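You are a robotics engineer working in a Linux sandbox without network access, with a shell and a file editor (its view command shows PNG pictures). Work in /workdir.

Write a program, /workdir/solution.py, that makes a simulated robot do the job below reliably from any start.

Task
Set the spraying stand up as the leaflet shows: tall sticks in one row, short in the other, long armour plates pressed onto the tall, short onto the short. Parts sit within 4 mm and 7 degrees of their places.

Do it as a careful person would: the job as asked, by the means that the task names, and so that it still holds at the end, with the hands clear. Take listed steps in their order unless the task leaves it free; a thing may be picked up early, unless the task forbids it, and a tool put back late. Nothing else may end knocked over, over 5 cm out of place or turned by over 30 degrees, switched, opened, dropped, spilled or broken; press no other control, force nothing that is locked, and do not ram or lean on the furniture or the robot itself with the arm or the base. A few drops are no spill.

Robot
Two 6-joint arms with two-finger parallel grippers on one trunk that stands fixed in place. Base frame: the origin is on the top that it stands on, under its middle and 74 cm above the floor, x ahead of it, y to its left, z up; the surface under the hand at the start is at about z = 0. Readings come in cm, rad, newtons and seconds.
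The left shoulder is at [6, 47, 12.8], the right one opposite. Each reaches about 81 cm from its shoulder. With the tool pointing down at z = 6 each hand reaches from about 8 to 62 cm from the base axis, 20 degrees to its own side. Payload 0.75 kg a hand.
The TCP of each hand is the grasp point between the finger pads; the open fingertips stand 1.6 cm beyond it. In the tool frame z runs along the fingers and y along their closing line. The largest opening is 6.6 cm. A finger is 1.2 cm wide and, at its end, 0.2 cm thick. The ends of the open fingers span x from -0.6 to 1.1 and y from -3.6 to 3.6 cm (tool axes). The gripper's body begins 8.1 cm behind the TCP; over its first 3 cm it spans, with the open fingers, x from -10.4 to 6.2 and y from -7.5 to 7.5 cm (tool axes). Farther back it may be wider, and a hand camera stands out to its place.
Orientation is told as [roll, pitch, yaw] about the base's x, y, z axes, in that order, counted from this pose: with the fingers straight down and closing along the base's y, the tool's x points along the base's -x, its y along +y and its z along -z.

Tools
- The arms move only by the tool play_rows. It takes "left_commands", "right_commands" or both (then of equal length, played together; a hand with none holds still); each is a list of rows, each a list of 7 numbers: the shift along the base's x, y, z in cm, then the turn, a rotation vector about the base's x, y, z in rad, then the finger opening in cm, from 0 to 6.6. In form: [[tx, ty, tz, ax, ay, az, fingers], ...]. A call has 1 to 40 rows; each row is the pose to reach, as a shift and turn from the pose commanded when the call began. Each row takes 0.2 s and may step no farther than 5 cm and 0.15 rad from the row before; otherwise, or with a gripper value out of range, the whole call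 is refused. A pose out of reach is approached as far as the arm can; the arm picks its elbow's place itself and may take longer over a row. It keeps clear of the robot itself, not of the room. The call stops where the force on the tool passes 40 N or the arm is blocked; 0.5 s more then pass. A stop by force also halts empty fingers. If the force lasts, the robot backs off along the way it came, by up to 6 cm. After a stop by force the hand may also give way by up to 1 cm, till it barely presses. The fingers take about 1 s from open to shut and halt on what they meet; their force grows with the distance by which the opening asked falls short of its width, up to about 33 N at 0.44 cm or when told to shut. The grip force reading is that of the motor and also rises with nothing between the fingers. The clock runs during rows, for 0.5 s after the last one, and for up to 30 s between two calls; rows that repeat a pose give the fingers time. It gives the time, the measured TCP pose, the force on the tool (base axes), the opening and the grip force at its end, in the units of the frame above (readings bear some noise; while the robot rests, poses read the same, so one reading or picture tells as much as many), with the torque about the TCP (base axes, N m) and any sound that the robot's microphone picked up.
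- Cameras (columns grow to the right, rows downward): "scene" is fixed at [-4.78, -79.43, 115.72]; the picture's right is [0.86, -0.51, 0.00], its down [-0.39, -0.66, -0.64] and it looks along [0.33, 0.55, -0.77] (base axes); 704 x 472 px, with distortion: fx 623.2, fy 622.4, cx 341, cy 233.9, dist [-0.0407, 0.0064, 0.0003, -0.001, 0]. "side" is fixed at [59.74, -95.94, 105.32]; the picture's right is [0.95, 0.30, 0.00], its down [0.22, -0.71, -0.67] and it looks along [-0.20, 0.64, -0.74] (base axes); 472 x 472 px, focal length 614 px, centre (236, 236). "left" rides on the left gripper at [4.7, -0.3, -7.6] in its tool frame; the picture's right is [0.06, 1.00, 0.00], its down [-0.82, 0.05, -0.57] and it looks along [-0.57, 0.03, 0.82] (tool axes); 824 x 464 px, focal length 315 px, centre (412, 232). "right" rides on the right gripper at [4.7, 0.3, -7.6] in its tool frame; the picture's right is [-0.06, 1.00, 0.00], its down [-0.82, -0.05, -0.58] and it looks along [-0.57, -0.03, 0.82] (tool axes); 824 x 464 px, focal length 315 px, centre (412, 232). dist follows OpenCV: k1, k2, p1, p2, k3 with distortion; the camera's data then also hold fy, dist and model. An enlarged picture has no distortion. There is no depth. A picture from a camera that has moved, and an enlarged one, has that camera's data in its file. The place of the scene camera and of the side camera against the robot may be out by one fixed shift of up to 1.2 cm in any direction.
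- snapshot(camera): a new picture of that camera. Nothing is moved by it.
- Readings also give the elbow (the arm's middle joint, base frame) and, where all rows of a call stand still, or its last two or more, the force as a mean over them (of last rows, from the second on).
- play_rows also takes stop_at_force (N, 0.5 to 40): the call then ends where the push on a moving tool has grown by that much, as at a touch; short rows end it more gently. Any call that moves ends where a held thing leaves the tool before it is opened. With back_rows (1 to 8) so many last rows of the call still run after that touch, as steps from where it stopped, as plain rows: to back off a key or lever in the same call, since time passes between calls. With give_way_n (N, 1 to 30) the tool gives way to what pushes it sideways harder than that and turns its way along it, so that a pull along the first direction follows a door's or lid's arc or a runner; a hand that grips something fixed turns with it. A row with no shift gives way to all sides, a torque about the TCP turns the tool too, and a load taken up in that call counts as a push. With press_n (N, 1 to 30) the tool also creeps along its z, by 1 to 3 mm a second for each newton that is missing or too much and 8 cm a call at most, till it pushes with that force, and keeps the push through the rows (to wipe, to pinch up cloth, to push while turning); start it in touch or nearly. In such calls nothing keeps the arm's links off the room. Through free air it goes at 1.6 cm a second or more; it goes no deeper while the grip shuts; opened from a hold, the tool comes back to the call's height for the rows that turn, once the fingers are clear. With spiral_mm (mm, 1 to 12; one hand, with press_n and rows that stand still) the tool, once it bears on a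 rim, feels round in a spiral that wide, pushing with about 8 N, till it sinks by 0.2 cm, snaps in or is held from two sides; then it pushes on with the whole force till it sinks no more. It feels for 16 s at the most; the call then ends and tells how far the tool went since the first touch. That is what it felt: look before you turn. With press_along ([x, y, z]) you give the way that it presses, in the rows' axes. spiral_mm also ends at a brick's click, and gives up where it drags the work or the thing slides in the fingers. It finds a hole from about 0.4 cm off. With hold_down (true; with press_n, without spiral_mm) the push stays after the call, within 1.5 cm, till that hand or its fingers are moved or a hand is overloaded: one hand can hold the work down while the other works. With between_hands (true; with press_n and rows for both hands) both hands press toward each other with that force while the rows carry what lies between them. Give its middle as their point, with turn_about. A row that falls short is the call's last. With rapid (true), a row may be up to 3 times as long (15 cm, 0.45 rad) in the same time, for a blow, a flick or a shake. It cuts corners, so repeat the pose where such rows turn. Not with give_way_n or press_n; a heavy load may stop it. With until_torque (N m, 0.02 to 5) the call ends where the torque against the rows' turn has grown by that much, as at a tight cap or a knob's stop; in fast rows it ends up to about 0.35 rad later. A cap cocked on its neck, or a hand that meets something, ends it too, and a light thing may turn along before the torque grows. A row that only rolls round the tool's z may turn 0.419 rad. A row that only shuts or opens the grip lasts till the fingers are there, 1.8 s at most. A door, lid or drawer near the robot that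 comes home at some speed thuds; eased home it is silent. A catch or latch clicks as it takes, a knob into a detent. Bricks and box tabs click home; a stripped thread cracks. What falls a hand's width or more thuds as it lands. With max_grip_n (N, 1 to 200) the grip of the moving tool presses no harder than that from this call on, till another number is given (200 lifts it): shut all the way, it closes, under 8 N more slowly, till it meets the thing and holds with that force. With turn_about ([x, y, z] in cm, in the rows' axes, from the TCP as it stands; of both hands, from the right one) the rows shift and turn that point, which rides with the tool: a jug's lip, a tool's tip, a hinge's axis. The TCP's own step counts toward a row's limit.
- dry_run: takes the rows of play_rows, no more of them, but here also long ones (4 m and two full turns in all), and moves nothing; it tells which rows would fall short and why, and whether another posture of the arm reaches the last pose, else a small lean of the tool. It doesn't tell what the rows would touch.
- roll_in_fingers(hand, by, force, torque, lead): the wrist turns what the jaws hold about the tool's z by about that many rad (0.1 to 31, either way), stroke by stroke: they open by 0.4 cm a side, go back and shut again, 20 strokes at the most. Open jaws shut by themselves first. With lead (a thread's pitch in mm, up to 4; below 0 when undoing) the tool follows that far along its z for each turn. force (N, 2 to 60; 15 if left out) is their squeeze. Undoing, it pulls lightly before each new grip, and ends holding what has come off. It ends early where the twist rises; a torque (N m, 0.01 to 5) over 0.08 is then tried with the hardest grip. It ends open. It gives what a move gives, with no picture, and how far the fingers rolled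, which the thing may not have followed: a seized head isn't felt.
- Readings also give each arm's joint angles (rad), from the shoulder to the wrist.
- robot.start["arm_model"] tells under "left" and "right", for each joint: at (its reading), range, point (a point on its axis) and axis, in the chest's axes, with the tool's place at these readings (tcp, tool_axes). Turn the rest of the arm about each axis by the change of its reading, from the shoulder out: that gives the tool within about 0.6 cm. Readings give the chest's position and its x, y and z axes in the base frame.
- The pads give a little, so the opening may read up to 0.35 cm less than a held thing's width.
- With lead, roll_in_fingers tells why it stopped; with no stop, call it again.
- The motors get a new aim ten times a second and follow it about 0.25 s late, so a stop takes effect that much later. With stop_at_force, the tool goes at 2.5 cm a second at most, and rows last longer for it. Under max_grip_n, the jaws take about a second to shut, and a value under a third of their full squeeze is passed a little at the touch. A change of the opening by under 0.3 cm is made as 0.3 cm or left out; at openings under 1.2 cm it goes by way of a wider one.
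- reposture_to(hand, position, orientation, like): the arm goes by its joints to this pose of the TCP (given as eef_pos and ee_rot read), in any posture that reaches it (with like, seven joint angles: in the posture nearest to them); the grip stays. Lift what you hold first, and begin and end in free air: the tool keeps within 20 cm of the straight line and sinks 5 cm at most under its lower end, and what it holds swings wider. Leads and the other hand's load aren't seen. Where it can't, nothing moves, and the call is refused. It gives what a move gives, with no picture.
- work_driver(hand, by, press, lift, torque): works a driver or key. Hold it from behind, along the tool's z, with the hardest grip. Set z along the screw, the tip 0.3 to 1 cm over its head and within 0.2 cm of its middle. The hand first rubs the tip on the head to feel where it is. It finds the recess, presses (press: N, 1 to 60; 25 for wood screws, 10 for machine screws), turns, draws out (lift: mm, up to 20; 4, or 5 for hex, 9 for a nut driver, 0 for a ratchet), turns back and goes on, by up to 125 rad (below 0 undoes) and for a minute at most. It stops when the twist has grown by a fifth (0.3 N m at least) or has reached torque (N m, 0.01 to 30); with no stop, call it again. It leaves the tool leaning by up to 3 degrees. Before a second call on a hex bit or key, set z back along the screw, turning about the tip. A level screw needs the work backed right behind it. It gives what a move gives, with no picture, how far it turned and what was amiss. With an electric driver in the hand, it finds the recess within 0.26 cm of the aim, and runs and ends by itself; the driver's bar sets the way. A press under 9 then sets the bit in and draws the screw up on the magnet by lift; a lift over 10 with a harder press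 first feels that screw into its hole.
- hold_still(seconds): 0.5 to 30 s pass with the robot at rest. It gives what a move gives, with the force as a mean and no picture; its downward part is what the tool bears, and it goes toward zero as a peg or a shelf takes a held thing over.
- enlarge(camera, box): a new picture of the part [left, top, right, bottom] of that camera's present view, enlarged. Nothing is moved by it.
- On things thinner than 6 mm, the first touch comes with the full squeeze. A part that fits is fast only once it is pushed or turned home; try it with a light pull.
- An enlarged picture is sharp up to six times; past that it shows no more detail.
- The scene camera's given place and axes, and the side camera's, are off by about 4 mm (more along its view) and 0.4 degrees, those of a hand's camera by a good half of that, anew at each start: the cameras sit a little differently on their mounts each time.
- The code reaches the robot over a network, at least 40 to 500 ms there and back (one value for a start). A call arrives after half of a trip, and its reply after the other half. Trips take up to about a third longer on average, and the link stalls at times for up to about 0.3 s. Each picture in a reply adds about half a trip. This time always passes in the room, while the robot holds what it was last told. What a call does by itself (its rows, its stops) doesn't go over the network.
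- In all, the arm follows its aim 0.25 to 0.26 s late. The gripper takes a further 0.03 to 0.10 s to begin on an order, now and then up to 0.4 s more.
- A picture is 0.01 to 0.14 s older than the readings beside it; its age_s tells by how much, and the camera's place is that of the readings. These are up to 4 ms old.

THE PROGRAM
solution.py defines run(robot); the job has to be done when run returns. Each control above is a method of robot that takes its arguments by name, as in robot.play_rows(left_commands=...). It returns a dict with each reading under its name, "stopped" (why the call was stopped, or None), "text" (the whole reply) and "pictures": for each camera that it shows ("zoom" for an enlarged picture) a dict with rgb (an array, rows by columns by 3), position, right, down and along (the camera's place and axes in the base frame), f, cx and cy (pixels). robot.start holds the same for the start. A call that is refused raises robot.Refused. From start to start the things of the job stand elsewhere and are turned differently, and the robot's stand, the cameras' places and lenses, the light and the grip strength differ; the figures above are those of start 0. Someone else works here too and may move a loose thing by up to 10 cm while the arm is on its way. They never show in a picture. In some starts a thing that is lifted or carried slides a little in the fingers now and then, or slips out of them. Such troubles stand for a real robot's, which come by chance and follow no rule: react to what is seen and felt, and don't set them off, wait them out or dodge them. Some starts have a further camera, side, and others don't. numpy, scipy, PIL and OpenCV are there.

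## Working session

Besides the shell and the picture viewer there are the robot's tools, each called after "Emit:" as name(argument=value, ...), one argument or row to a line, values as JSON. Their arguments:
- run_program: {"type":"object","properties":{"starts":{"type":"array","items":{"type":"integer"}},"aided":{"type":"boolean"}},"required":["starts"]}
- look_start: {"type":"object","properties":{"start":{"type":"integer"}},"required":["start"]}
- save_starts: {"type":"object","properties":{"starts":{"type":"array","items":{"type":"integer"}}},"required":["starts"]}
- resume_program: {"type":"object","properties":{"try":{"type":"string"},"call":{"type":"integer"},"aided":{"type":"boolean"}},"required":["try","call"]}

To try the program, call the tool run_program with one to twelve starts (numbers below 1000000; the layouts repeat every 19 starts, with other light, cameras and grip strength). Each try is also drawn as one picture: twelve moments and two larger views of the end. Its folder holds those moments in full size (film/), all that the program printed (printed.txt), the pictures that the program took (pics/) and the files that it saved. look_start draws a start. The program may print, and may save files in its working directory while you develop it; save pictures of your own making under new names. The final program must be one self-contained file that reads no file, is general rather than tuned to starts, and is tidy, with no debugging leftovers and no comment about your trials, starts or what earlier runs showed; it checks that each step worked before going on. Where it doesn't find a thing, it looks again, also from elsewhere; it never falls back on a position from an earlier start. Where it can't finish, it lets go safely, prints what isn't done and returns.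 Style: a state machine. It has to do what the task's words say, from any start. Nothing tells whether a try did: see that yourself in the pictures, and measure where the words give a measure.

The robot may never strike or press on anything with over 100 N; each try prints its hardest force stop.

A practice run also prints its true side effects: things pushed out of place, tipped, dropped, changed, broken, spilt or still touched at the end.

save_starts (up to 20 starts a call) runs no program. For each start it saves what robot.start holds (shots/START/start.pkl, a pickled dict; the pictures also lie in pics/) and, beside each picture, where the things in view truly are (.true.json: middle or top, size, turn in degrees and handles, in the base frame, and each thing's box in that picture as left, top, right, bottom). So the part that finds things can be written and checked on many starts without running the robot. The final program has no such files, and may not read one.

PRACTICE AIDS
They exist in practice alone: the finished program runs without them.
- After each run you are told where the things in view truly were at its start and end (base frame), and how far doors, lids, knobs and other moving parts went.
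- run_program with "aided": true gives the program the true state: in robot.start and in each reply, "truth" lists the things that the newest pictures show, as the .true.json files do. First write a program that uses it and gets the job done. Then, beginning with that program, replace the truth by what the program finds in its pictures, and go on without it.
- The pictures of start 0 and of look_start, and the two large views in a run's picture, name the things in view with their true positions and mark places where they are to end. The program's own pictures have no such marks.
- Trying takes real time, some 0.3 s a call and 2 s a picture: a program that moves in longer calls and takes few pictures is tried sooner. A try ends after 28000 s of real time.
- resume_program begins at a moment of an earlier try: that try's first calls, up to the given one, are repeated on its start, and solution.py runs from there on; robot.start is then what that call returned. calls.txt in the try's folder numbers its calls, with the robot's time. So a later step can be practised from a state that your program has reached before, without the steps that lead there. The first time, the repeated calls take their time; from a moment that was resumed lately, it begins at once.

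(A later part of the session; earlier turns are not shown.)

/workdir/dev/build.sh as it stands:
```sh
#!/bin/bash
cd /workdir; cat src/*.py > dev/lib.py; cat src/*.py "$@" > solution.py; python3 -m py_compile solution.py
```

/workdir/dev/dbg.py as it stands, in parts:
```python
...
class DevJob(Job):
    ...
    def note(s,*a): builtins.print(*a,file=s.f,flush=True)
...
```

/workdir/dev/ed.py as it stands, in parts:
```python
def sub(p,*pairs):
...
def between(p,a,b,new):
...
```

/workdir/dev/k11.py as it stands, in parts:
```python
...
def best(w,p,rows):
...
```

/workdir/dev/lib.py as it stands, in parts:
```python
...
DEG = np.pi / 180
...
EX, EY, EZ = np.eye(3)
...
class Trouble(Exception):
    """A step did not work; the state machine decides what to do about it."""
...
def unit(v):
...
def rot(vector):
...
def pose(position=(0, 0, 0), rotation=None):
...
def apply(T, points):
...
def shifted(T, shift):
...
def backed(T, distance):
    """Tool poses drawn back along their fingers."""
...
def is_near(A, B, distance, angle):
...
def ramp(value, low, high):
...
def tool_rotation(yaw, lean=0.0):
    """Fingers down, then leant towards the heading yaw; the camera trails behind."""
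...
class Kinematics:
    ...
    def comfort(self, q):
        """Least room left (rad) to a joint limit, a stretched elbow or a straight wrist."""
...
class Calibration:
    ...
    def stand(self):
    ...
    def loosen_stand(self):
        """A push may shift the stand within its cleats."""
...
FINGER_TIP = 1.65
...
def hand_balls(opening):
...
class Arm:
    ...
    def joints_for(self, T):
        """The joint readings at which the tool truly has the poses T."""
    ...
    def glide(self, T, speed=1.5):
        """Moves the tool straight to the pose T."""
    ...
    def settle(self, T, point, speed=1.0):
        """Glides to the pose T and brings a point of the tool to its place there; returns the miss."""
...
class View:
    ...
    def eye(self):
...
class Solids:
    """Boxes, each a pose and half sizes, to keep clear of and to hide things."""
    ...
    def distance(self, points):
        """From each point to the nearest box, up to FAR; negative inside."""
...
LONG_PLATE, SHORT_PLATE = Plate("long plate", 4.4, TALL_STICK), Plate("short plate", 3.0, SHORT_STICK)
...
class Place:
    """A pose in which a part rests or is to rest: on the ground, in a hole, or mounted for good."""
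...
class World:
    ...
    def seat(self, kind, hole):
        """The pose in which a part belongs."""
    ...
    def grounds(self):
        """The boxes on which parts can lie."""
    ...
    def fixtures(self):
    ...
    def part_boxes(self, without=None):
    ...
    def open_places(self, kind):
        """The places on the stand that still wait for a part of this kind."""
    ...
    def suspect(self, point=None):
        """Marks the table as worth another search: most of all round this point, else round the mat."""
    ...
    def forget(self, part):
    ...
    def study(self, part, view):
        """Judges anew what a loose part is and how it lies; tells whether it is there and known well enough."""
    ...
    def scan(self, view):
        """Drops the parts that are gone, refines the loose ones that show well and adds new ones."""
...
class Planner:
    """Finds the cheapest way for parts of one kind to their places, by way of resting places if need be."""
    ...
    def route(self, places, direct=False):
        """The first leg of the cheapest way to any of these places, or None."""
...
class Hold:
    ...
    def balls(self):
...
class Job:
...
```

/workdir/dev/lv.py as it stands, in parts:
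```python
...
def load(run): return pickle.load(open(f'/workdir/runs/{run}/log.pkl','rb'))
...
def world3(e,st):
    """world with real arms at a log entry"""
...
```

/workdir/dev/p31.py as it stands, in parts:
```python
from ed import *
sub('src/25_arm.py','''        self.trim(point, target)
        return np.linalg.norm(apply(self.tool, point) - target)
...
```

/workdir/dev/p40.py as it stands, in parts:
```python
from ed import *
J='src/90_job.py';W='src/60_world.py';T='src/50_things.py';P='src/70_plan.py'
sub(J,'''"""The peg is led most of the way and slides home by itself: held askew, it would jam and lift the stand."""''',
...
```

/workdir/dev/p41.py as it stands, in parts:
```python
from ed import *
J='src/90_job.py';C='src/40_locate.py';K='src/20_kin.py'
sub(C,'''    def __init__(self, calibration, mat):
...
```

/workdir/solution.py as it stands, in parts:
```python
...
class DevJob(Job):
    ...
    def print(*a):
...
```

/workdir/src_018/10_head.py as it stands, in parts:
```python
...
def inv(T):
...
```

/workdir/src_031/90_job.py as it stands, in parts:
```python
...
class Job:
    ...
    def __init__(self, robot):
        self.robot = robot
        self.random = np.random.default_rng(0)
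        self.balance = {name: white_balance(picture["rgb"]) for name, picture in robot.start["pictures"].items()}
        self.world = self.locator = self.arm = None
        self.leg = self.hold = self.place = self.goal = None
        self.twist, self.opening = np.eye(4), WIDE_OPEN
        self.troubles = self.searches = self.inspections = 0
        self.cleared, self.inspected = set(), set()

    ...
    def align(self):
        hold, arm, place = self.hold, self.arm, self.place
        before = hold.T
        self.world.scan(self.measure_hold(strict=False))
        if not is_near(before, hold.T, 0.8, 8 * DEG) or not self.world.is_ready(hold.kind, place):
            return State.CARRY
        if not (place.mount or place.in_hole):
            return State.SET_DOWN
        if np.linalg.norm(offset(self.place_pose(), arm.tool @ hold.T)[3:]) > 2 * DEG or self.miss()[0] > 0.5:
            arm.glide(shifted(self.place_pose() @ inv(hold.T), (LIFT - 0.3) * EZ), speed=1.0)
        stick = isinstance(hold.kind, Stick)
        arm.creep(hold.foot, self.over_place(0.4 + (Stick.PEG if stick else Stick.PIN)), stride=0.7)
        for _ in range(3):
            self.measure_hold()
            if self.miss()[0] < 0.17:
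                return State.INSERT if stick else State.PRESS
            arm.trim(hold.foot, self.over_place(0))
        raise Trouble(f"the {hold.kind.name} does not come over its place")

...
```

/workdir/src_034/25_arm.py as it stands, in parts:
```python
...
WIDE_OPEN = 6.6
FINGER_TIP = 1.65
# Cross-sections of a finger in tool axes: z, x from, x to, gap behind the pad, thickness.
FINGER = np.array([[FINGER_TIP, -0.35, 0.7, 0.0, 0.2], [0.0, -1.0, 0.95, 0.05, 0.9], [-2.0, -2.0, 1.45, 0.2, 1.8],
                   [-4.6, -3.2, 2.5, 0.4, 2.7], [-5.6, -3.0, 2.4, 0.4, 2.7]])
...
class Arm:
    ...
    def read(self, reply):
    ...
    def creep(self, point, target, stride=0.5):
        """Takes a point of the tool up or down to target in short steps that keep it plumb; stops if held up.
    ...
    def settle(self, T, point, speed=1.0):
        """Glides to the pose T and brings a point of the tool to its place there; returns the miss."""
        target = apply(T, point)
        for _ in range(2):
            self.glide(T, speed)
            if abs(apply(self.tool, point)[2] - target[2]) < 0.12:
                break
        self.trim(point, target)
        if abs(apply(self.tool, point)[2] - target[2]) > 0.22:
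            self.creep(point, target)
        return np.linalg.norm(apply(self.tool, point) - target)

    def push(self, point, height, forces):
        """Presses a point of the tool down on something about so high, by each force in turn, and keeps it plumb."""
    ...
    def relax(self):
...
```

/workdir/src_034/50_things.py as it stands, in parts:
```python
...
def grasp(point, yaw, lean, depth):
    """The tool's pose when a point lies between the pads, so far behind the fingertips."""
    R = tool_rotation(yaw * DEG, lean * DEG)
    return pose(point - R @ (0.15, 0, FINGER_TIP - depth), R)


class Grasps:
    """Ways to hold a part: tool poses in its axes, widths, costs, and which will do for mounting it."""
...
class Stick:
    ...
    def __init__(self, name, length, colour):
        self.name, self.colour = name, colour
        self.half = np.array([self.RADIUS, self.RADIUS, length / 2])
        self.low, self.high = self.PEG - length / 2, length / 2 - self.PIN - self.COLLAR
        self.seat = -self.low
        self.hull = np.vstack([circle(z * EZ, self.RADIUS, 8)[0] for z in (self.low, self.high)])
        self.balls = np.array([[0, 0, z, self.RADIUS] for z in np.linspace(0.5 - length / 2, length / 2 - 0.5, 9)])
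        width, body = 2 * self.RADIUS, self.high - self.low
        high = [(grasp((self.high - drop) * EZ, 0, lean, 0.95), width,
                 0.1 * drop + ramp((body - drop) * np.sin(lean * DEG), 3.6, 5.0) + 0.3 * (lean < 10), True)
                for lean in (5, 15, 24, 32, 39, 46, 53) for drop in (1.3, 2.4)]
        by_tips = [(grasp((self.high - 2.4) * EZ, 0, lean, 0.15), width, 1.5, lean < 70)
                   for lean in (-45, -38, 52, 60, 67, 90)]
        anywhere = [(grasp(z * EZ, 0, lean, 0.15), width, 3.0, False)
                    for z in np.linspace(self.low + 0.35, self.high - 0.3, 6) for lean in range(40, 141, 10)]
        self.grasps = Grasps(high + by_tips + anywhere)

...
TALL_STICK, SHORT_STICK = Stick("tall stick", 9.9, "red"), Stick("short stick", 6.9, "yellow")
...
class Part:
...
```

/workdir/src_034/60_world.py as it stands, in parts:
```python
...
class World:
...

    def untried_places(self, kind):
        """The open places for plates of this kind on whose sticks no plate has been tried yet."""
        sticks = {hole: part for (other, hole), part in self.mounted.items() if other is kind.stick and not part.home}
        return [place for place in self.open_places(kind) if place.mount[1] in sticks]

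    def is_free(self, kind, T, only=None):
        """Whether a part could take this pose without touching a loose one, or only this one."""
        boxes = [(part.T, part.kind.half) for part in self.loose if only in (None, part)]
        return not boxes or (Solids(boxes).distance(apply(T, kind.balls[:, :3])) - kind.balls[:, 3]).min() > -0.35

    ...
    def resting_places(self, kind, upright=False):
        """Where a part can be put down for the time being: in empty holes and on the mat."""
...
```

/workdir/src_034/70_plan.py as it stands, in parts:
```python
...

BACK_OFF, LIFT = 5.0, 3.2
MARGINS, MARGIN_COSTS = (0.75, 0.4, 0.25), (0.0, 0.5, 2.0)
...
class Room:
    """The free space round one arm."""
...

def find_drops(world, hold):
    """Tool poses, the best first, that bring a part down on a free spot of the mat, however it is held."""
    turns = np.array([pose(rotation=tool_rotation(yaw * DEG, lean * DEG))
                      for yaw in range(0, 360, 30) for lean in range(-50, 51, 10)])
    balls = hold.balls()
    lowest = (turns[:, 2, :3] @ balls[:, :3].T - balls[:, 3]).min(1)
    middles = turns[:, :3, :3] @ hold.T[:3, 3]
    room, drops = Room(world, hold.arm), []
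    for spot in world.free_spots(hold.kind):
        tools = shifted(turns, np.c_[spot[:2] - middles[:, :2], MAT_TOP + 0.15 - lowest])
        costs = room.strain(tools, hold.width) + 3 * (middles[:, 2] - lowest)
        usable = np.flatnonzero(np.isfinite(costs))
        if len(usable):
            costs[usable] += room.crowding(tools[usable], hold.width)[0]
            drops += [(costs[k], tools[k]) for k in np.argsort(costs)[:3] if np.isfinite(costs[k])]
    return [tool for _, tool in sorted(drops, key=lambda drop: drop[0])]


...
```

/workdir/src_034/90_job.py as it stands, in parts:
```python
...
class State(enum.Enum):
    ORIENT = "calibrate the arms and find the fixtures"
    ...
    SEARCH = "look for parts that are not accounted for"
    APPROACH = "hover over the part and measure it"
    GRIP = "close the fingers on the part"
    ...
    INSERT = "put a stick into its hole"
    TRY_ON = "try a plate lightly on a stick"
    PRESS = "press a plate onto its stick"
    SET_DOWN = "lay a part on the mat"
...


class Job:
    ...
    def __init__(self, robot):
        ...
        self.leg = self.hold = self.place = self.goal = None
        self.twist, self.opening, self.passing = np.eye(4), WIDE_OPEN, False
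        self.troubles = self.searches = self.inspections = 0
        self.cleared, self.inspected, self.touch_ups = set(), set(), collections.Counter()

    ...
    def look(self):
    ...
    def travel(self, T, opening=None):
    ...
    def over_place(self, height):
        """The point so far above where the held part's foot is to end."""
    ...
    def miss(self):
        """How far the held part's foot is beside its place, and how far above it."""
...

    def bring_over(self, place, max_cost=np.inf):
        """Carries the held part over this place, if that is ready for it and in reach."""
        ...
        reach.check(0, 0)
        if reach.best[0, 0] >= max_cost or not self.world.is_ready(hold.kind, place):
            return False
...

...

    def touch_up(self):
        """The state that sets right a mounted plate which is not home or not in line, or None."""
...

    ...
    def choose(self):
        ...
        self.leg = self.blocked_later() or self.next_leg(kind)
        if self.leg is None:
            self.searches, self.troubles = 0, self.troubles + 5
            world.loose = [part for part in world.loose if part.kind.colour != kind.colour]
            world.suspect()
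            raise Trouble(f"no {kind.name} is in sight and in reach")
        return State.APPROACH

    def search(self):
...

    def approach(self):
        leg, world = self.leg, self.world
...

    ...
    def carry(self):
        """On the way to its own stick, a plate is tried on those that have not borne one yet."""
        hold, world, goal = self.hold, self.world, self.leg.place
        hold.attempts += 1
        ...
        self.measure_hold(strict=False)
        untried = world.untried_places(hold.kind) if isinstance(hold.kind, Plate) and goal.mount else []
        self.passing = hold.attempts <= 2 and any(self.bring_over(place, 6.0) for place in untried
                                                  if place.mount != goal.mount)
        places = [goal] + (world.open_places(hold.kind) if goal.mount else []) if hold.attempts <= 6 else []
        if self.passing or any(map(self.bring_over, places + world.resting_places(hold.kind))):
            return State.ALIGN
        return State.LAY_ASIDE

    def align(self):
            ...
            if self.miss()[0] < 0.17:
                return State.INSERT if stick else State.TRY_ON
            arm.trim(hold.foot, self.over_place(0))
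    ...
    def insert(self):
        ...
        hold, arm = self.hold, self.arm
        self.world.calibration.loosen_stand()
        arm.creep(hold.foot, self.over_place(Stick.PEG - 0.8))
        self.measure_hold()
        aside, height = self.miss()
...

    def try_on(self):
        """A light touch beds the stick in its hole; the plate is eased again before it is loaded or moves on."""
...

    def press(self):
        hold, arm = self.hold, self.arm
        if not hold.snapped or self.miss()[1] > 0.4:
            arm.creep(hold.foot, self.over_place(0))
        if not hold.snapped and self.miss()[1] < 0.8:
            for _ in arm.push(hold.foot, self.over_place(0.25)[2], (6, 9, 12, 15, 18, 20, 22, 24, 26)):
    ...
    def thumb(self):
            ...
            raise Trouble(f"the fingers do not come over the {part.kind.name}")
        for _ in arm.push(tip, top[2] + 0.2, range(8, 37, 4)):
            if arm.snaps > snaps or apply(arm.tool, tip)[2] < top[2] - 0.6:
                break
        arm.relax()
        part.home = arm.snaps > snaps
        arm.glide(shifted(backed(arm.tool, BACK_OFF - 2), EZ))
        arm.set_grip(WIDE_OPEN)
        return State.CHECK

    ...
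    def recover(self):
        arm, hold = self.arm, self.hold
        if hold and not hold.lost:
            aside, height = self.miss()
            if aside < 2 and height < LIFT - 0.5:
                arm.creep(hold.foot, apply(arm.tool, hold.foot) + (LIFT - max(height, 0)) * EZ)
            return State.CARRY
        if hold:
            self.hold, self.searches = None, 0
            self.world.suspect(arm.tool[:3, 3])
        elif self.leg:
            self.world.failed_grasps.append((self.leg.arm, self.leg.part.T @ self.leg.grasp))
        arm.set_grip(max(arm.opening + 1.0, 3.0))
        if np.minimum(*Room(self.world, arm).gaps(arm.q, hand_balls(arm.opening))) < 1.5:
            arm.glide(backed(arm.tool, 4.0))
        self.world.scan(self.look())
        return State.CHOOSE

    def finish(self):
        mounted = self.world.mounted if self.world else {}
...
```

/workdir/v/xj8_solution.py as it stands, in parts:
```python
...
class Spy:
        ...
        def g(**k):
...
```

```bash
cd /workdir/dev && cat ed.py && cat > ed2.py <<'E'
from ed import *
sub('src/90_job.py',
'''    TRY_ON = "try a plate lightly on a stick"
''','',
'''        self.twist, self.opening, self.passing = np.eye(4), WIDE_OPEN, False
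''','''        self.twist, self.opening = np.eye(4), WIDE_OPEN
''',
'''    def bring_over(self, place, max_cost=np.inf):''','''    def bring_over(self, place):''',
'''        if reach.best[0, 0] >= max_cost or not''','''        if np.isinf(reach.best[0, 0]) or not''',
'''        """On the way to its own stick, a plate is tried on those that have not borne one yet."""
''','',
'''        untried = world.untried_places(hold.kind) if isinstance(hold.kind, Plate) and goal.mount else []
        self.passing = hold.attempts <= 2 and any(self.bring_over(place, 6.0) for place in untried
                                                  if place.mount != goal.mount)
''','',
'''        if self.passing or any(map(self.bring_over, places + world.resting_places(hold.kind))):
            return State.ALIGN
        return State.LAY_ASIDE
''','''        return State.ALIGN if any(map(self.bring_over, places + world.resting_places(hold.kind))) else State.LAY_ASIDE
''',
'State.INSERT if stick else State.TRY_ON','State.INSERT if stick else State.PRESS',
'''        if not hold.snapped or self.miss()[1] > 0.4:
            arm.creep(hold.foot, self.over_place(0))
''','''        self.world.calibration.loosen_stand()
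        arm.creep(hold.foot, self.over_place(0))
''',
'''        for _ in arm.push(tip, top[2] + 0.2, range(8, 37, 4)):
            if arm.snaps > snaps or apply(arm.tool, tip)[2] < top[2] - 0.6:
                break
        arm.relax()
        part.home = arm.snaps > snaps
''','''        try:
            for _ in arm.push(tip, top[2] + 0.2, range(8, 37, 4)):
                if arm.snaps > snaps or apply(arm.tool, tip)[2] < top[2] - 0.6:
                    break
            arm.relax()
        finally:
            part.home = arm.snaps > snaps
''',
'''        if hold and not hold.lost:
            aside, height = self.miss()
''','''        if hold and not hold.lost:
            aside, height = self.miss()
            if hold.snapped and self.place.mount and aside < 2 and height < 1:
                hold.part.home = True
                return State.RELEASE
''')
s=open('/workdir/src/90_job.py').read()
a=s.index('    def try_on(self):');b=s.index('    def press(self):')
open('/workdir/src/90_job.py','w').write(s[:a]+s[b:])
s=open('/workdir/src/60_world.py').read()
a=s.index('    def untried_places(');b=s.index('    def is_free(')
open('/workdir/src/60_world.py','w').write(s[:a]+s[b:])
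sub('src/25_arm.py',
'''            self.creep(point, target)
        return np.linalg.norm''','''            self.creep(point, target)
        if apply(self.tool, point)[2] - target[2] > 0.12:
            self.relax()
        return np.linalg.norm''')
E
python ed2.py; diff ../src_031/90_job.py ../src/90_job.py | head -80; diff ../src_030/90_job.py ../src/90_job.py | grep -A25 -n "press\|push" | head -50
```

```text
def sub(p,*pairs):
    p='/workdir/'+p;s=open(p).read()
    for a,b in zip(pairs[::2],pairs[1::2]):
        assert s.count(a)==1,(p,a,s.count(a))
        s=s.replace(a,b)
    open(p,'w').write(s)
def between(p,a,b,new):
    p='/workdir/'+p;s=open(p).read();i=s.index(a);j=s.index(b,i+1);open(p,'w').write(s[:i]+new+s[j:])
29a30
>     MAX_TOUCH_UPS = {State.THUMB: 3, State.TURN: 12}
40c41
<         self.cleared, self.inspected = set(), set()
---
>         self.cleared, self.inspected, self.touch_ups = set(), set(), collections.Counter()
157a159,170
>     def bring_over(self, place):
>         """Carries the held part over this place, if that is ready for it and in reach."""
>         hold, room = self.hold, Room(self.world, self.arm)
>         grasps = Grasps([(inv(hold.T), hold.width, 0.0, hold.firm)])
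>         reach = Reach([room], hold.kind, place, grasps, (0,) if place.mount or place.in_hole else hold.kind.SETTLING)
>         reach.check(0, 0)
>         if np.isinf(reach.best[0, 0]) or not self.world.is_ready(hold.kind, place):
>             return False
>         chosen, self.opening = reach.choices[0, 0]
>         self.place, self.twist = place, inv(place.T) @ chosen
>         return self.try_travel(shifted(chosen @ inv(hold.T), LIFT * EZ))
> 
161d173
<         part.failures += 1
211,216c223,228
<             if isinstance(part.kind, Plate) and part.failures < self.MAX_FAILURES:
<                 self.place = Place(self.world.seat(*mount), mount=mount)
<                 if not part.home and part.failures < self.MAX_FAILURES - 1:
<                     return State.THUMB
<                 if abs(self.world.skew(mount)) > self.SKEW_TOLERANCE:
<                     return State.TURN
---
>             needs = {State.THUMB: not part.home, State.TURN: abs(self.world.skew(mount)) > self.SKEW_TOLERANCE}
>             for state, most in self.MAX_TOUCH_UPS.items():
>                 if isinstance(part.kind, Plate) and needs[state] and self.touch_ups[part, state] < most:
>                     self.touch_ups[part, state] += 1
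>                     self.place = Place(self.world.seat(*mount), mount=mount)
>                     return state
248c260
<             world.loose = [part for part in world.loose if part.kind is not kind]
---
>             world.loose = [part for part in world.loose if part.kind.colour != kind.colour]
257c269
<                     and part.best_scale < 12]
---
>                     and part.best_scale < (17 if world.missing(part.kind) < 0 else 12)]
305c317
<         hold, world = self.hold, self.world
---
>         hold, world, goal = self.hold, self.world, self.leg.place
310,323c322,323
<         room, grasps = Room(world, self.arm), Grasps([(inv(hold.T), hold.width, 0.0, hold.firm)])
<         places = []
<         if hold.attempts <= 6:
<             places = [self.place] + (world.open_places(hold.kind) if self.place.mount else [])
<         for place in places + world.resting_places(hold.kind):
<             on_mat = not (place.mount or place.in_hole)
<             reach = Reach([room], hold.kind, place, grasps, hold.kind.SETTLING if on_mat else (0,))
<             reach.check(0, 0)
<             if np.isfinite(reach.best[0, 0]) and world.is_ready(hold.kind, place):
<                 chosen, self.opening = reach.choices[0, 0]
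<                 self.place, self.twist = place, inv(place.T) @ chosen
<                 if self.try_travel(shifted(chosen @ inv(hold.T), LIFT * EZ)):
<                     return State.ALIGN
<         return State.LAY_ASIDE
---
>         places = [goal] + (world.open_places(hold.kind) if goal.mount else []) if hold.attempts <= 6 else []
>         return State.ALIGN if any(map(self.bring_over, places + world.resting_places(hold.kind))) else State.LAY_ASIDE
353c353
<         arm.creep(hold.pinch, self.over_place(np.linalg.norm(hold.pinch - hold.foot)))
---
>         arm.creep(hold.pinch, self.over_place(np.linalg.norm(hold.pinch - hold.foot) - 0.05))
357d356
<         """The plate is tried lightly on its pin, and eased again, before it is loaded."""
360,364c359,360
<         snaps = arm.snaps
<         for height in (0.0, 1.1, 0.0):
<             if arm.snaps == snaps:
<                 arm.creep(hold.foot, self.over_place(height))
<         if arm.snaps == snaps and self.miss()[1] < 0.8:
---
>         arm.creep(hold.foot, self.over_place(0))
>         if not hold.snapped and self.miss()[1] < 0.8:
114:<         """The stick is led all the way in and pushed home; it is never let fall into its hole."""
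115----
116->         """The stick is led all the way in; it is never let fall into its hole."""
117-344,349c353
118-<         home = self.over_place(np.linalg.norm(hold.pinch - hold.foot))
119-<         arm.creep(hold.pinch, home)
120:<         for _ in arm.push(hold.pinch, home[2], (5, 9, 11)):
121-<             if self.miss()[1] < -0.5:
122-<                 break
123-<         arm.relax()
124----
125->         arm.creep(hold.pinch, self.over_place(np.linalg.norm(hold.pinch - hold.foot) - 0.05))
126-353d356
127-<         """The plate is tried lightly on its pin, and eased again, before it is loaded."""
128-356,360c359,360
129-<         snaps = arm.snaps
130-<         for height in (0.0, 1.1, 0.0):
131-<             if arm.snaps == snaps:
132-<                 arm.creep(hold.foot, self.over_place(height))
133-<         if arm.snaps == snaps and self.miss()[1] < 0.8:
134----
135->         arm.creep(hold.foot, self.over_place(0))
136->         if not hold.snapped and self.miss()[1] < 0.8:
137-362c362
138-<                 if arm.snaps > snaps or not -0.45 < self.miss()[1] < 0.65:
139----
140->                 if hold.snapped or not -0.45 < self.miss()[1] < 0.65:
141-365,366c365,366
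142-<         hold.part.home = arm.snaps > snaps
143-<         if not hold.part.home:
144----
145->         hold.part.home = hold.snapped
--
163:<         for _ in arm.push(tip, top[2] + 0.2, range(8, 37, 4)):
164-<             if arm.snaps > snaps or apply(arm.tool, tip)[2] < top[2] - 0.6:
165-<                 break
166-<         arm.relax()
167-<         part.home = arm.snaps > snaps
168----
169->         try:
170:>             for _ in arm.push(tip, top[2] + 0.2, range(8, 37, 4)):
171->                 if arm.snaps > snaps or apply(arm.tool, tip)[2] < top[2] - 0.6:
172->                     break
173->             arm.relax()
174->         finally:
175->             part.home = arm.snaps > snaps
176-456c458,459
177-<         view = self.look_at(np.array([world.seat(*mount)[:3, 3] + 0.8 * EZ for mount in waiting]), np.ones(len(waiting)))
178----
179->         tops = np.array([world.seat(*mount)[:3, 3] + 0.8 * EZ for mount in waiting])
```

```bash
cd /workdir/dev && for v in 016 018 019 028 029; do echo $v $(grep -c "0.0, 1.1, 0.0" ../src_$v/90_job.py); done; ls ../runs | cut -d_ -f1 | uniq -c | tr '\n' ' '; for d in ../runs/0*; do echo $(basename $d | cut -d_ -f1) $(grep -c -E "0.0, 1.1, 0.0|def try_on" $d/solution.py); done | uniq | tr '\n' ';'; python t5.py 014,015,016,017,018,019,020,021,022,023,024,025,026,027,028,029,030,031,032,033,034,035 >/dev/null 2>&1; python - <<'E'
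import pickle,collections
R=pickle.load(open('/workdir/v/t5.pkl','rb'));S=collections.defaultdict(lambda:[0,0,0,0])
for r in R:
    if not r['touched']:
        k=r['run'].lstrip('/').split('_')[0];s=S[k];s[0]+=1;s[1]+=r['jolt'];s[2]+=r['gone']>0;s[3]+=r['J']>40
print(dict(S))
E
```

```text
016 0
018 0
019 0
028 1
029 1
      1 002       1 003       2 004       3 005       2 006       1 007       1 008       1 009       1 010       1 011       1 012       2 013       2 014       2 015       6 016       2 017      12 018      10 019       1 020       1 021       1 022       1 023      10 024       1 025       1 026       1 027      12 028      12 029      12 030      12 031      10 032      12 033      12 034      12 035 002 0;003 0;004 0;005 0;006 0;007 0;008 0;009 0;010 0;011 0;012 0;013 0;014 0;015 0;016 0;017 0;018 0;019 0;020 0;021 0;022 0;023 0;024 0;025 0;026 0;027 0;028 1;029 1;030 1;031 1;032 1;033 1;034 1;035 1;{'s/015': [8, 1, 0, 1], 's/016': [38, 2, 0, 1], '018': [90, 4, 1, 3], '019': [31, 3, 3, 2], '024': [35, 1, 0, 1], 's/024': [4, 0, 0, 0], '028': [89, 4, 1, 2], '029': [52, 6, 4, 5], '030': [87, 10, 1, 7], '031': [86, 7, 2, 3], '032': [24, 1, 1, 1], '033': [74, 1, 1, 1], '034': [96, 5, 2, 1], '035': [96, 4, 0, 2]}
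```

```bash
cd /workdir/dev && python - <<'E'
from ed import *
sub('src/50_things.py',
'''        self.grasps = Grasps(high + by_tips + anywhere)''',
'''        from_grooves = [(grasp(z * EZ, 0, 90, -0.3), width, 7.0, False)
                        for z in np.linspace(self.low + 0.8, self.high - 0.8, 5)]
        self.grasps = Grasps(high + by_tips + anywhere + from_grooves)''')
E
cd .. && dev/build.sh && cd dev && grep -n "def world3" -A14 lv.py && cat > u4.py <<'E'
from lv import *
for run in ['031_start99','034_start100','034_start107','031_start95']:
    L=load(run);e=[e for e in L if len(e['mounted'])==4][1];w,arm=world3(e,int(run.split('start')[1]))
    M=w.mat;lf=apply(inv(M),w.leaflet[:3,3])[0];del w.mounted[TALL_STICK,1];out=[]
    for x in np.arange(15.6,lf+0.01,0.3):
        row=''
        for y in (-12,-5,2,9):
            T=M@pose((x,y,0.6),rot(EX*90*DEG));foot=apply(inv(w.leaflet),T[:3,3])[0]
            if foot>-0.3: row+=' ';continue
            p=Part(TALL_STICK,T);w.loose.append(p)
            leg=Planner(w,TALL_STICK,[p]).route(w.open_places(TALL_STICK));w.loose.remove(p)
            row+='-' if leg is None else 's' if np.linalg.norm(apply(leg.grasp,(0.15,0,FINGER_TIP))[:2])>0.25 else 'o'
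        out.append(f'{x:.1f}[{row}]')
    print(run,round(lf,1),*out,flush=True)
E
time python u4.py
```

```text
77:def world3(e,st):
78-    """world with real arms at a log entry"""
79-    w=world2(e);w.calibration.x=e['x'].copy();r=FakeRobot(st);w.arms=[Arm(r,h,w.calibration) for h in('left','right')]
80-    for a in w.arms: a.q=a.kin.inverse(pose(a.kin.shoulder+(27,0,11),tool_rotation(0,10*DEG)))
81-    a=w.arms[e['arm']=='right'];a.q=e['q'];a.opening=e['opening'];return w,a
82-def yl(T):
83-    z=T[:3,2];y=T[:3,1];h=np.arctan2(-y[0],y[1]);d=np.array([np.cos(h),np.sin(h),0]);return f'{h/DEG:.0f}/{np.arctan2(z@d,-z[2])/DEG:.0f}'
031_start99 18.3 15.6[s---] 15.9[s---] 16.2[s---] 16.5[s---] 16.8[oooo] 17.1[oooo] 17.4[osoo] 17.7[sss-] 18.0[ss  ] 18.3[s   ]
034_start100 19.7 15.6[s---] 15.9[s---] 16.2[s---] 16.5[s--s] 16.8[oooo] 17.1[oooo] 17.4[oooo] 17.7[oooo] 18.0[ooos] 18.3[oooo] 18.6[osoo] 18.9[ssoo] 19.2[sss-] 19.5[    ]
034_start107 17.7 15.6[s---] 15.9[s---] 16.2[s--s] 16.5[s--s] 16.8[ssoo] 17.1[ssoo] 17.4[    ]
031_start95 18.0 15.6[ss--] 15.9[ss--] 16.2[ss--] 16.5[ss--] 16.8[sso-] 17.1[sss-] 17.4[sss-] 17.7[   -]
real	2m28.792s
user	2m27.861s
sys	0m0.348s
```

```bash
cd /workdir/dev && python - <<'E'
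from ed import *
sub('src/70_plan.py',
'''def find_drops(world, hold):''',
'''def find_shove(world, part):
    """The arm and the tool's first and last pose for pushing a lying stick along its length, or None."""
    kind, options = part.kind, []
    things = Solids(world.grounds() + world.fixtures() + world.part_boxes(part))
    for heading in np.outer((-1, 1), unit(part.T[:3, 2] * [1, 1, 0])):
        sweep = np.outer(np.linspace(0, SHOVE, 5), heading)
        tightness = ramp(things.distance(apply(part.T, kind.balls[:, :3]) + sweep[:, None]).min(), 0.4, 0.0)
        inward = heading @ unit(world.calibration.stand[:3, 3] - part.centre)
        behind = part.centre - (kind.half[2] + 0.8) * heading
        yaw = np.arctan2(heading[1], heading[0]) / DEG
        tools = np.array([grasp(behind + aside * np.cross(EZ, heading), yaw + turn, lean, 0.25)
                          for aside in (-0.4, 0, 0.4) for turn in range(0, 360, 30) for lean in (-12, 0, 12, 24, 36)])
        ends = shifted(tools, sweep[-1])
        passed = [shifted(tools, step) for step in sweep] + [backed(T, BACK_OFF * share) for T in (tools, ends)
                                                             for share in (0.5, 1.0)]
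        for arm in world.arms:
            q = arm.joints_for(np.array(passed))
            use = np.flatnonzero(arm.kin.comfort(q).min(0) > 0.05)
            if len(use) and tightness < 1:
                floor, others = Room(world, arm, part).gaps(q[:, use], hand_balls(0))
                gaps = np.minimum(4 * floor, others).min(0)
                costs = ramp(gaps, 1.2, 0.0) + 2 * tightness + inward + 0.3 * ramp(-tools[use, 2, 2], 1, 0.8)
                options += [(cost, (arm, tools[k], ends[k])) for cost, gap, k in zip(costs, gaps, use) if gap > 0.1]
    return min(options, key=lambda option: option[0])[1] if options else None


def find_drops(world, hold):''',
'BACK_OFF, LIFT = 5.0, 3.2','BACK_OFF, LIFT, SHOVE = 5.0, 3.2, 7.0')
sub('src/90_job.py',
'''    APPROACH = ''','''    SHOVE = "push a lying stick to where the hand has room"
    APPROACH = ''',
'''{State.THUMB: 3, State.TURN: 12}''','''{State.THUMB: 3, State.TURN: 12}
    MAX_SHOVES = 8''',
'''self.troubles = self.searches = self.inspections = 0''','''self.troubles = self.searches = self.shoves = self.inspections = 0''',
'''        if self.leg is None:
            self.searches, self.troubles = 0, self.troubles + 5
            world.loose = [part for part in world.loose if part.kind.colour != kind.colour]
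            world.suspect()
            raise Trouble(f"no {kind.name} is in sight and in reach")
        return State.APPROACH
''','''        if self.leg:
            return State.APPROACH
        if self.shoves < self.MAX_SHOVES and self.stuck_stick():
            return State.SHOVE
        self.searches, self.troubles = 0, self.troubles + 5
        world.loose = [part for part in world.loose if part.kind.colour != kind.colour]
        world.suspect()
        raise Trouble(f"no {kind.name} is in sight and in reach")
''',
'''    def touch_up(self):''','''    def stuck_stick(self):
        """A lying stick that can be pushed along, or None."""
        return next((part for part in self.world.loose if isinstance(part.kind, Stick) and not part.upright
                     and find_shove(self.world, part)), None)

    def touch_up(self):''',
'''    def approach(self):''','''    def shove(self):
        world, part = self.world, self.stuck_stick()
        self.shoves += 1
        self.inspected.clear()
        arm, start, end = find_shove(world, part)
        self.use(arm)
        self.travel(backed(start, BACK_OFF), 0.0)
        before = part.T
        if not world.study(part, self.look()):
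            world.forget(part)
            raise Trouble(f"the {part.kind.name} does not show where it was")
        if is_near(before, part.T, 0.4, 5 * DEG):
            if arm.settle(start, FINGER_TIP * EZ) > 0.7:
                raise Trouble(f"the fingers do not get down behind the {part.kind.name}")
            self.searches = 0
            world.forget(part)
            arm.glide(end, speed=1.0)
            arm.glide(backed(arm.tool, BACK_OFF))
            world.scan(self.look())
        return State.CHOOSE

    def approach(self):''')
E
cd .. && dev/build.sh && cd dev && cat > u5.py <<'E'
from lv import *
for run in ['031_start99','034_start107','031_start95']:
    L=load(run);e=[e for e in L if len(e['mounted'])==4][1];w,arm=world3(e,int(run.split('start')[1]))
    M=w.mat;lf=apply(inv(M),w.leaflet[:3,3])[0];del w.mounted[TALL_STICK,1];out=[]
    for h in (0,2,3): w.mounted[LONG_PLATE,h]=Part(LONG_PLATE,w.seat(LONG_PLATE,h))
    for x in np.arange(15.6,lf+0.01,0.45):
        row=''
        for y in (-12,-5,-1,2,9):
            T=M@pose((x,y,0.6),rot(EX*90*DEG));foot=apply(inv(w.leaflet),T[:3,3])[0]
            if foot>-0.3: row+=' ';continue
            p=Part(TALL_STICK,T);w.loose.append(p);t=time.time()
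            s=find_shove(w,p);w.loose.remove(p)
            row+='.' if s is None else '+' if (s[2]-s[1])[1,3]>0 else '-'
        out.append(f'{x:.1f}[{row}]')
    print(run,round(lf,1),*out,round(time.time()-t,2),flush=True)
E
python u5.py; ls ../runs/03[45]*/pics/000_side.png | wc -l
```

```text
031_start99 18.3 15.6[+....] 16.1[+....] 16.5[+....] 17.0[+....] 17.4[+....] 17.9[+... ] 18.3[+    ] 0.19
034_start107 17.7 15.6[.....] 16.1[+....] 16.5[.....] 17.0[.....] 17.4[     ] 0.17
031_start95 18.0 15.6[+....] 16.1[+....] 16.5[.....] 17.0[.....] 17.4[.....] 17.9[     ] 0.07
24
```

```bash
cd /workdir/dev && cat > u6.py <<'E'
from lv import *
run='031_start99'
L=load(run);e=[e for e in L if len(e['mounted'])==4][1];w,arm=world3(e,int(run.split('start')[1]))
M=w.mat;print(apply(inv(M),w.calibration.stand[:3,3]));del w.mounted[TALL_STICK,1]
for plates in (0,1):
  if plates:
    for h in (0,2,3): w.mounted[LONG_PLATE,h]=Part(LONG_PLATE,w.seat(LONG_PLATE,h))
  for x in (15.9,16.5,17.5):
    pt=apply(M,(x,0,0.6));res=[]
    opts=[(yaw,lean,roll) for yaw in range(0,360,15) for lean in range(-30,50,6) for roll in (-24,-16,-8,0,8,16,24)]
    tools=np.array([pose(pt,tool_rotation(yaw*DEG,lean*DEG)@rot(EX*roll*DEG))@pose((-0.15,0,0.25-FINGER_TIP)) for yaw,lean,roll in opts])
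    for arm in w.arms:
        q=arm.joints_for(np.array([shifted(tools,d*EY) for d in (-5,-2,1,4)]));c=arm.kin.comfort(q).min(0);use=np.flatnonzero(c>0.05)
        fl,ot=Room(w,arm).gaps(q[:,use],hand_balls(0));g=ot.min(0)
        res+=[(round(g[k],2),arm.name[0],opts[use[k]],round(fl.min(0)[k],2)) for k in np.argsort(-g)[:3]]
    print(plates,x,sorted(res,reverse=True)[:4])
E
python u6.py | sed 's/np.float64//g'
```

```text
[ 6.01 -0.02  0.  ]
0 15.9 [((0.13), 'r', (135, 24, 16), (0.11)), ((-0.03), 'r', (150, 18, 24), (0.11)), ((-0.14), 'r', (30, 18, -24), (0.09)), ((-1.61), 'l', (255, 48, -24), (-0.19))]
0 16.5 [((0.18), 'r', (150, 18, 24), (0.13)), ((0.12), 'r', (30, 18, -24), (0.13)), ((-0.02), 'r', (135, 30, 24), (0.06)), ((-1.59), 'l', (315, 48, 24), (-0.02))]
0 17.5 [((0.11), 'r', (30, 18, -8), (0.17)), ((0.11), 'r', (30, 18, -16), (0.15)), ((0.03), 'r', (135, 18, 24), (0.13)), ((-1.75), 'l', (285, 48, -8), (0.01))]
1 15.9 [((0.13), 'r', (135, 24, 16), (0.11)), ((-0.31), 'r', (150, 24, 24), (0.09)), ((-0.34), 'r', (135, 36, 24), (0.02)), ((-1.61), 'l', (255, 48, -24), (-0.19))]
1 16.5 [((0.12), 'r', (30, 18, -24), (0.13)), ((-0.02), 'r', (135, 30, 24), (0.06)), ((-0.21), 'r', (150, 18, 24), (0.13)), ((-1.59), 'l', (315, 48, 24), (-0.02))]
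1 17.5 [((0.11), 'r', (30, 18, -16), (0.15)), ((0.02), 'r', (135, 24, 24), (0.09)), ((0.01), 'r', (135, 18, 24), (0.13)), ((-1.75), 'l', (285, 48, -8), (0.01))]
```

```bash
cd /workdir/dev && python - <<'E'
from ed import *
sub('src/50_things.py',
'''        from_grooves = [(grasp(z * EZ, 0, 90, -0.3), width, 7.0, False)
                        for z in np.linspace(self.low + 0.8, self.high - 0.8, 5)]
''','''        from_grooves = [(grasp(z * EZ, roll, lean, depth), width, 5.0 - 8 * depth, False)
                        for z in np.linspace(self.low + 0.6, self.high - 0.6, 3) for roll in (-5, 0, 5)
                        for lean in (70, 90, 110) for depth in (-0.05, -0.3)]
''')
E
cd .. && dev/build.sh && cd dev && sed -i 's/for x in np.arange(15.6,lf+0.01,0.3)/for x in (15.6,16.0,16.4)/; s/^    M=w.mat;/    for h in (0,2): w.mounted[LONG_PLATE,h]=Part(LONG_PLATE,w.seat(LONG_PLATE,h))\n    M=w.mat;/' u4.py && time python u4.py
```

```text
031_start99 18.3 15.6[s---] 16.0[s---] 16.4[s---]
034_start100 19.7 15.6[ssss] 16.0[s--s] 16.4[s--s]
034_start107 17.7 15.6[s--s] 16.0[s--s] 16.4[s--s]
031_start95 18.0 15.6[ss--] 16.0[ss--] 16.4[s---]
real	0m51.302s
user	0m51.327s
sys	0m0.144s
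```

```bash
cd /workdir/dev && python - <<'E'
from ed import *
sub('src/50_things.py',
'''        from_grooves = [(grasp(z * EZ, roll, lean, depth), width, 5.0 - 8 * depth, False)
                        for z in np.linspace(self.low + 0.6, self.high - 0.6, 3) for roll in (-5, 0, 5)
                        for lean in (70, 90, 110) for depth in (-0.05, -0.3)]
''','''        from_grooves = [(grasp(z * EZ, 0, lean, -0.3), width, 7.0, False)
                        for z in np.linspace(self.low + 0.6, self.high - 0.6, 4) for lean in (75, 90, 105)]
''')
between('src/70_plan.py','def find_shove(','def find_drops(','''def find_shove(world, part):
    """The arm and the tool's first and last pose for pushing a lying stick along its length, or None."""
    kind, random, count, options = part.kind, np.random.default_rng(0), 1500, []
    things = Solids(world.grounds() + world.fixtures() + world.part_boxes(part))
    tilts = random.normal(0, 20 * DEG, (count, 3)) * [1, 1, 0]
    turns = rot(tilts) @ rot(np.outer(random.uniform(-np.pi, np.pi, count), EZ)) @ tool_rotation(0)
    asides = random.uniform(-0.45, 0.45, (count, 1))
    for heading in np.outer((-1, 1), unit(part.T[:3, 2] * [1, 1, 0])):
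        sweep = np.outer(np.linspace(0, SHOVE, 5), heading)
        tightness = ramp(things.distance(apply(part.T, kind.balls[:, :3]) + sweep[:, None]).min(), 0.4, 0.0)
        inward = heading @ unit(world.calibration.stand[:3, 3] - part.centre)
        tips = part.centre - (kind.half[2] + 0.9) * heading + asides * np.cross(EZ, heading) - 0.1 * EZ
        starts = np.array([pose(tip - R @ TIPS, R) for tip, R in zip(tips, turns)])
        ends = shifted(starts, sweep[-1])
        passed = np.array([shifted(starts, step) for step in sweep]
                          + [backed(T, BACK_OFF * share) for T in (starts, ends) for share in (0.5, 1.0)])
        for arm in world.arms if tightness < 1 else []:
            q = arm.joints_for(passed)
            use = np.flatnonzero(arm.kin.comfort(q).min(0) > 0.05)
            if len(use):
                floor, others = Room(world, arm, part).gaps(q[:, use], hand_balls(0))
                gaps = np.minimum(np.where(floor > 0, 6 * floor, -1), others).min(0)
                costs = 3 * ramp(gaps, 1.2, -0.3) ** 2 + 2 * tightness + inward + np.linalg.norm(tilts[use], axis=1)
                options += [(cost, (arm, starts[k], ends[k])) for cost, gap, k in zip(costs, gaps, use) if gap > -0.3]
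    return min(options, key=lambda option: option[0])[1] if options else None


''')
sub('src/25_arm.py','FINGER_TIP = 1.65\n','FINGER_TIP = 1.65\nTIPS = np.array([0.15, 0, FINGER_TIP])\n')
sub('src/50_things.py','R @ (0.15, 0, FINGER_TIP - depth)','R @ (TIPS - depth * EZ)')
sub('src/90_job.py','arm.settle(start, FINGER_TIP * EZ)','arm.settle(start, TIPS)')
E
cd .. && dev/build.sh && cd dev && sed -i "s/row+='.' if s is None else .*/row+='.' if s is None else ('+' if (s[2]-s[1])[1,3]>0 else '-')+'%d'%(10*Room(w,s[0],p).gaps(s[0].joints_for(np.array([s[1],(s[2] if 1 else 0)])),hand_balls(0))[1].min())/" u5.py && time python u5.py
```

```text
031_start99 18.3 15.6[-6+0...] 16.1[-6+1+-2.--1] 16.5[-5+3+2.-1] 17.0[-3+4+4+3-1] 17.4[-4-4+2+1-0] 17.9[-5-3-0-0 ] 18.3[-1    ] 1.61
034_start107 17.7 15.6[-0+0.-0+-1] 16.1[-1+1-0-0+3] 16.5[-0+2+2-1+0] 17.0[-2-2+-1+0+2] 17.4[     ] 1.48
031_start95 18.0 15.6[-2+0+-2+-2-0] 16.1[-2+1+1+0-4] 16.5[-1-0+2+2-7] 17.0[-2-2-2+0-8] 17.4[-0-0-1-0+0] 17.9[     ] 0.54
real	1m32.598s
user	2m41.215s
sys	0m4.930s
```

```bash
cd /workdir && cat > dev/fault3.py <<'E'


class FaultJob(DevJob):
    """Practice only: lays a tall stick into the gutter behind the stand; it is needed last."""
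    def __init__(s,robot):
        super().__init__(robot)
        s.g=np.random.default_rng(int(abs(robot.start['left_eef_pos'][0])*1000+abs(robot.start['right_eef_pos'][1])*100))
        s.phase=0;s.y=s.g.uniform(-7,7);s.x=s.g.uniform(15.5,16.2);s.tries=0
        s.STOP=lambda s: s.phase==3 and not s.world.open_places(TALL_STICK) and s.state is State.CHECK
    def target(s): return Place(s.world.mat@pose((s.x,s.y,1.45),rot(EX*90*DEG*s.way)))
    def step(s,state):
        w=s.world
        if s.phase==0 and state is State.CHOOSE:
            s.tries+=1
            parts=[p for p in w.loose if p.kind is TALL_STICK];parts=[p for p in parts if not p.upright] or parts
            legs=[]
            for s.way in (1,-1):
                leg=Planner(w,TALL_STICK,parts).route([s.target()])
                if leg: legs.append((leg.cost,s.way,leg))
            if legs and s.tries<6:
                _,s.way,s.leg=min(legs,key=lambda l:l[0]);return State.APPROACH
            builtins.print('no gutter');return State.FINISH
        if s.phase==0 and state is State.RELEASE and np.linalg.norm(s.place.T[:3,3]-s.target().T[:3,3])<0.1:
            s.phase=1;s.note('## GUTTER')
        if s.phase==1 and state is State.CHOOSE:
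            if len(w.open_places(TALL_STICK))==1:
                s.phase=3;s.note('## NEEDED',[(apply(inv(w.mat),t['centre']),t['tilt']) for t in s.robot.last['truth'] if 'tall' in t['name'] and t['tilt']>40])
                for p in w.loose: p.failures=0
            else:
                parts=[p for p in w.loose if p.kind is TALL_STICK and p.upright]
                s.leg=Planner(w,TALL_STICK,parts).route(w.open_places(TALL_STICK));return State.APPROACH
        return super().step(state)
DevJob=FaultJob
Job.MAX_TROUBLES=20
E
dev/build.sh dev/dbg.py dev/fault3.py && python -c "import solution"
```

```text
(no output)
```

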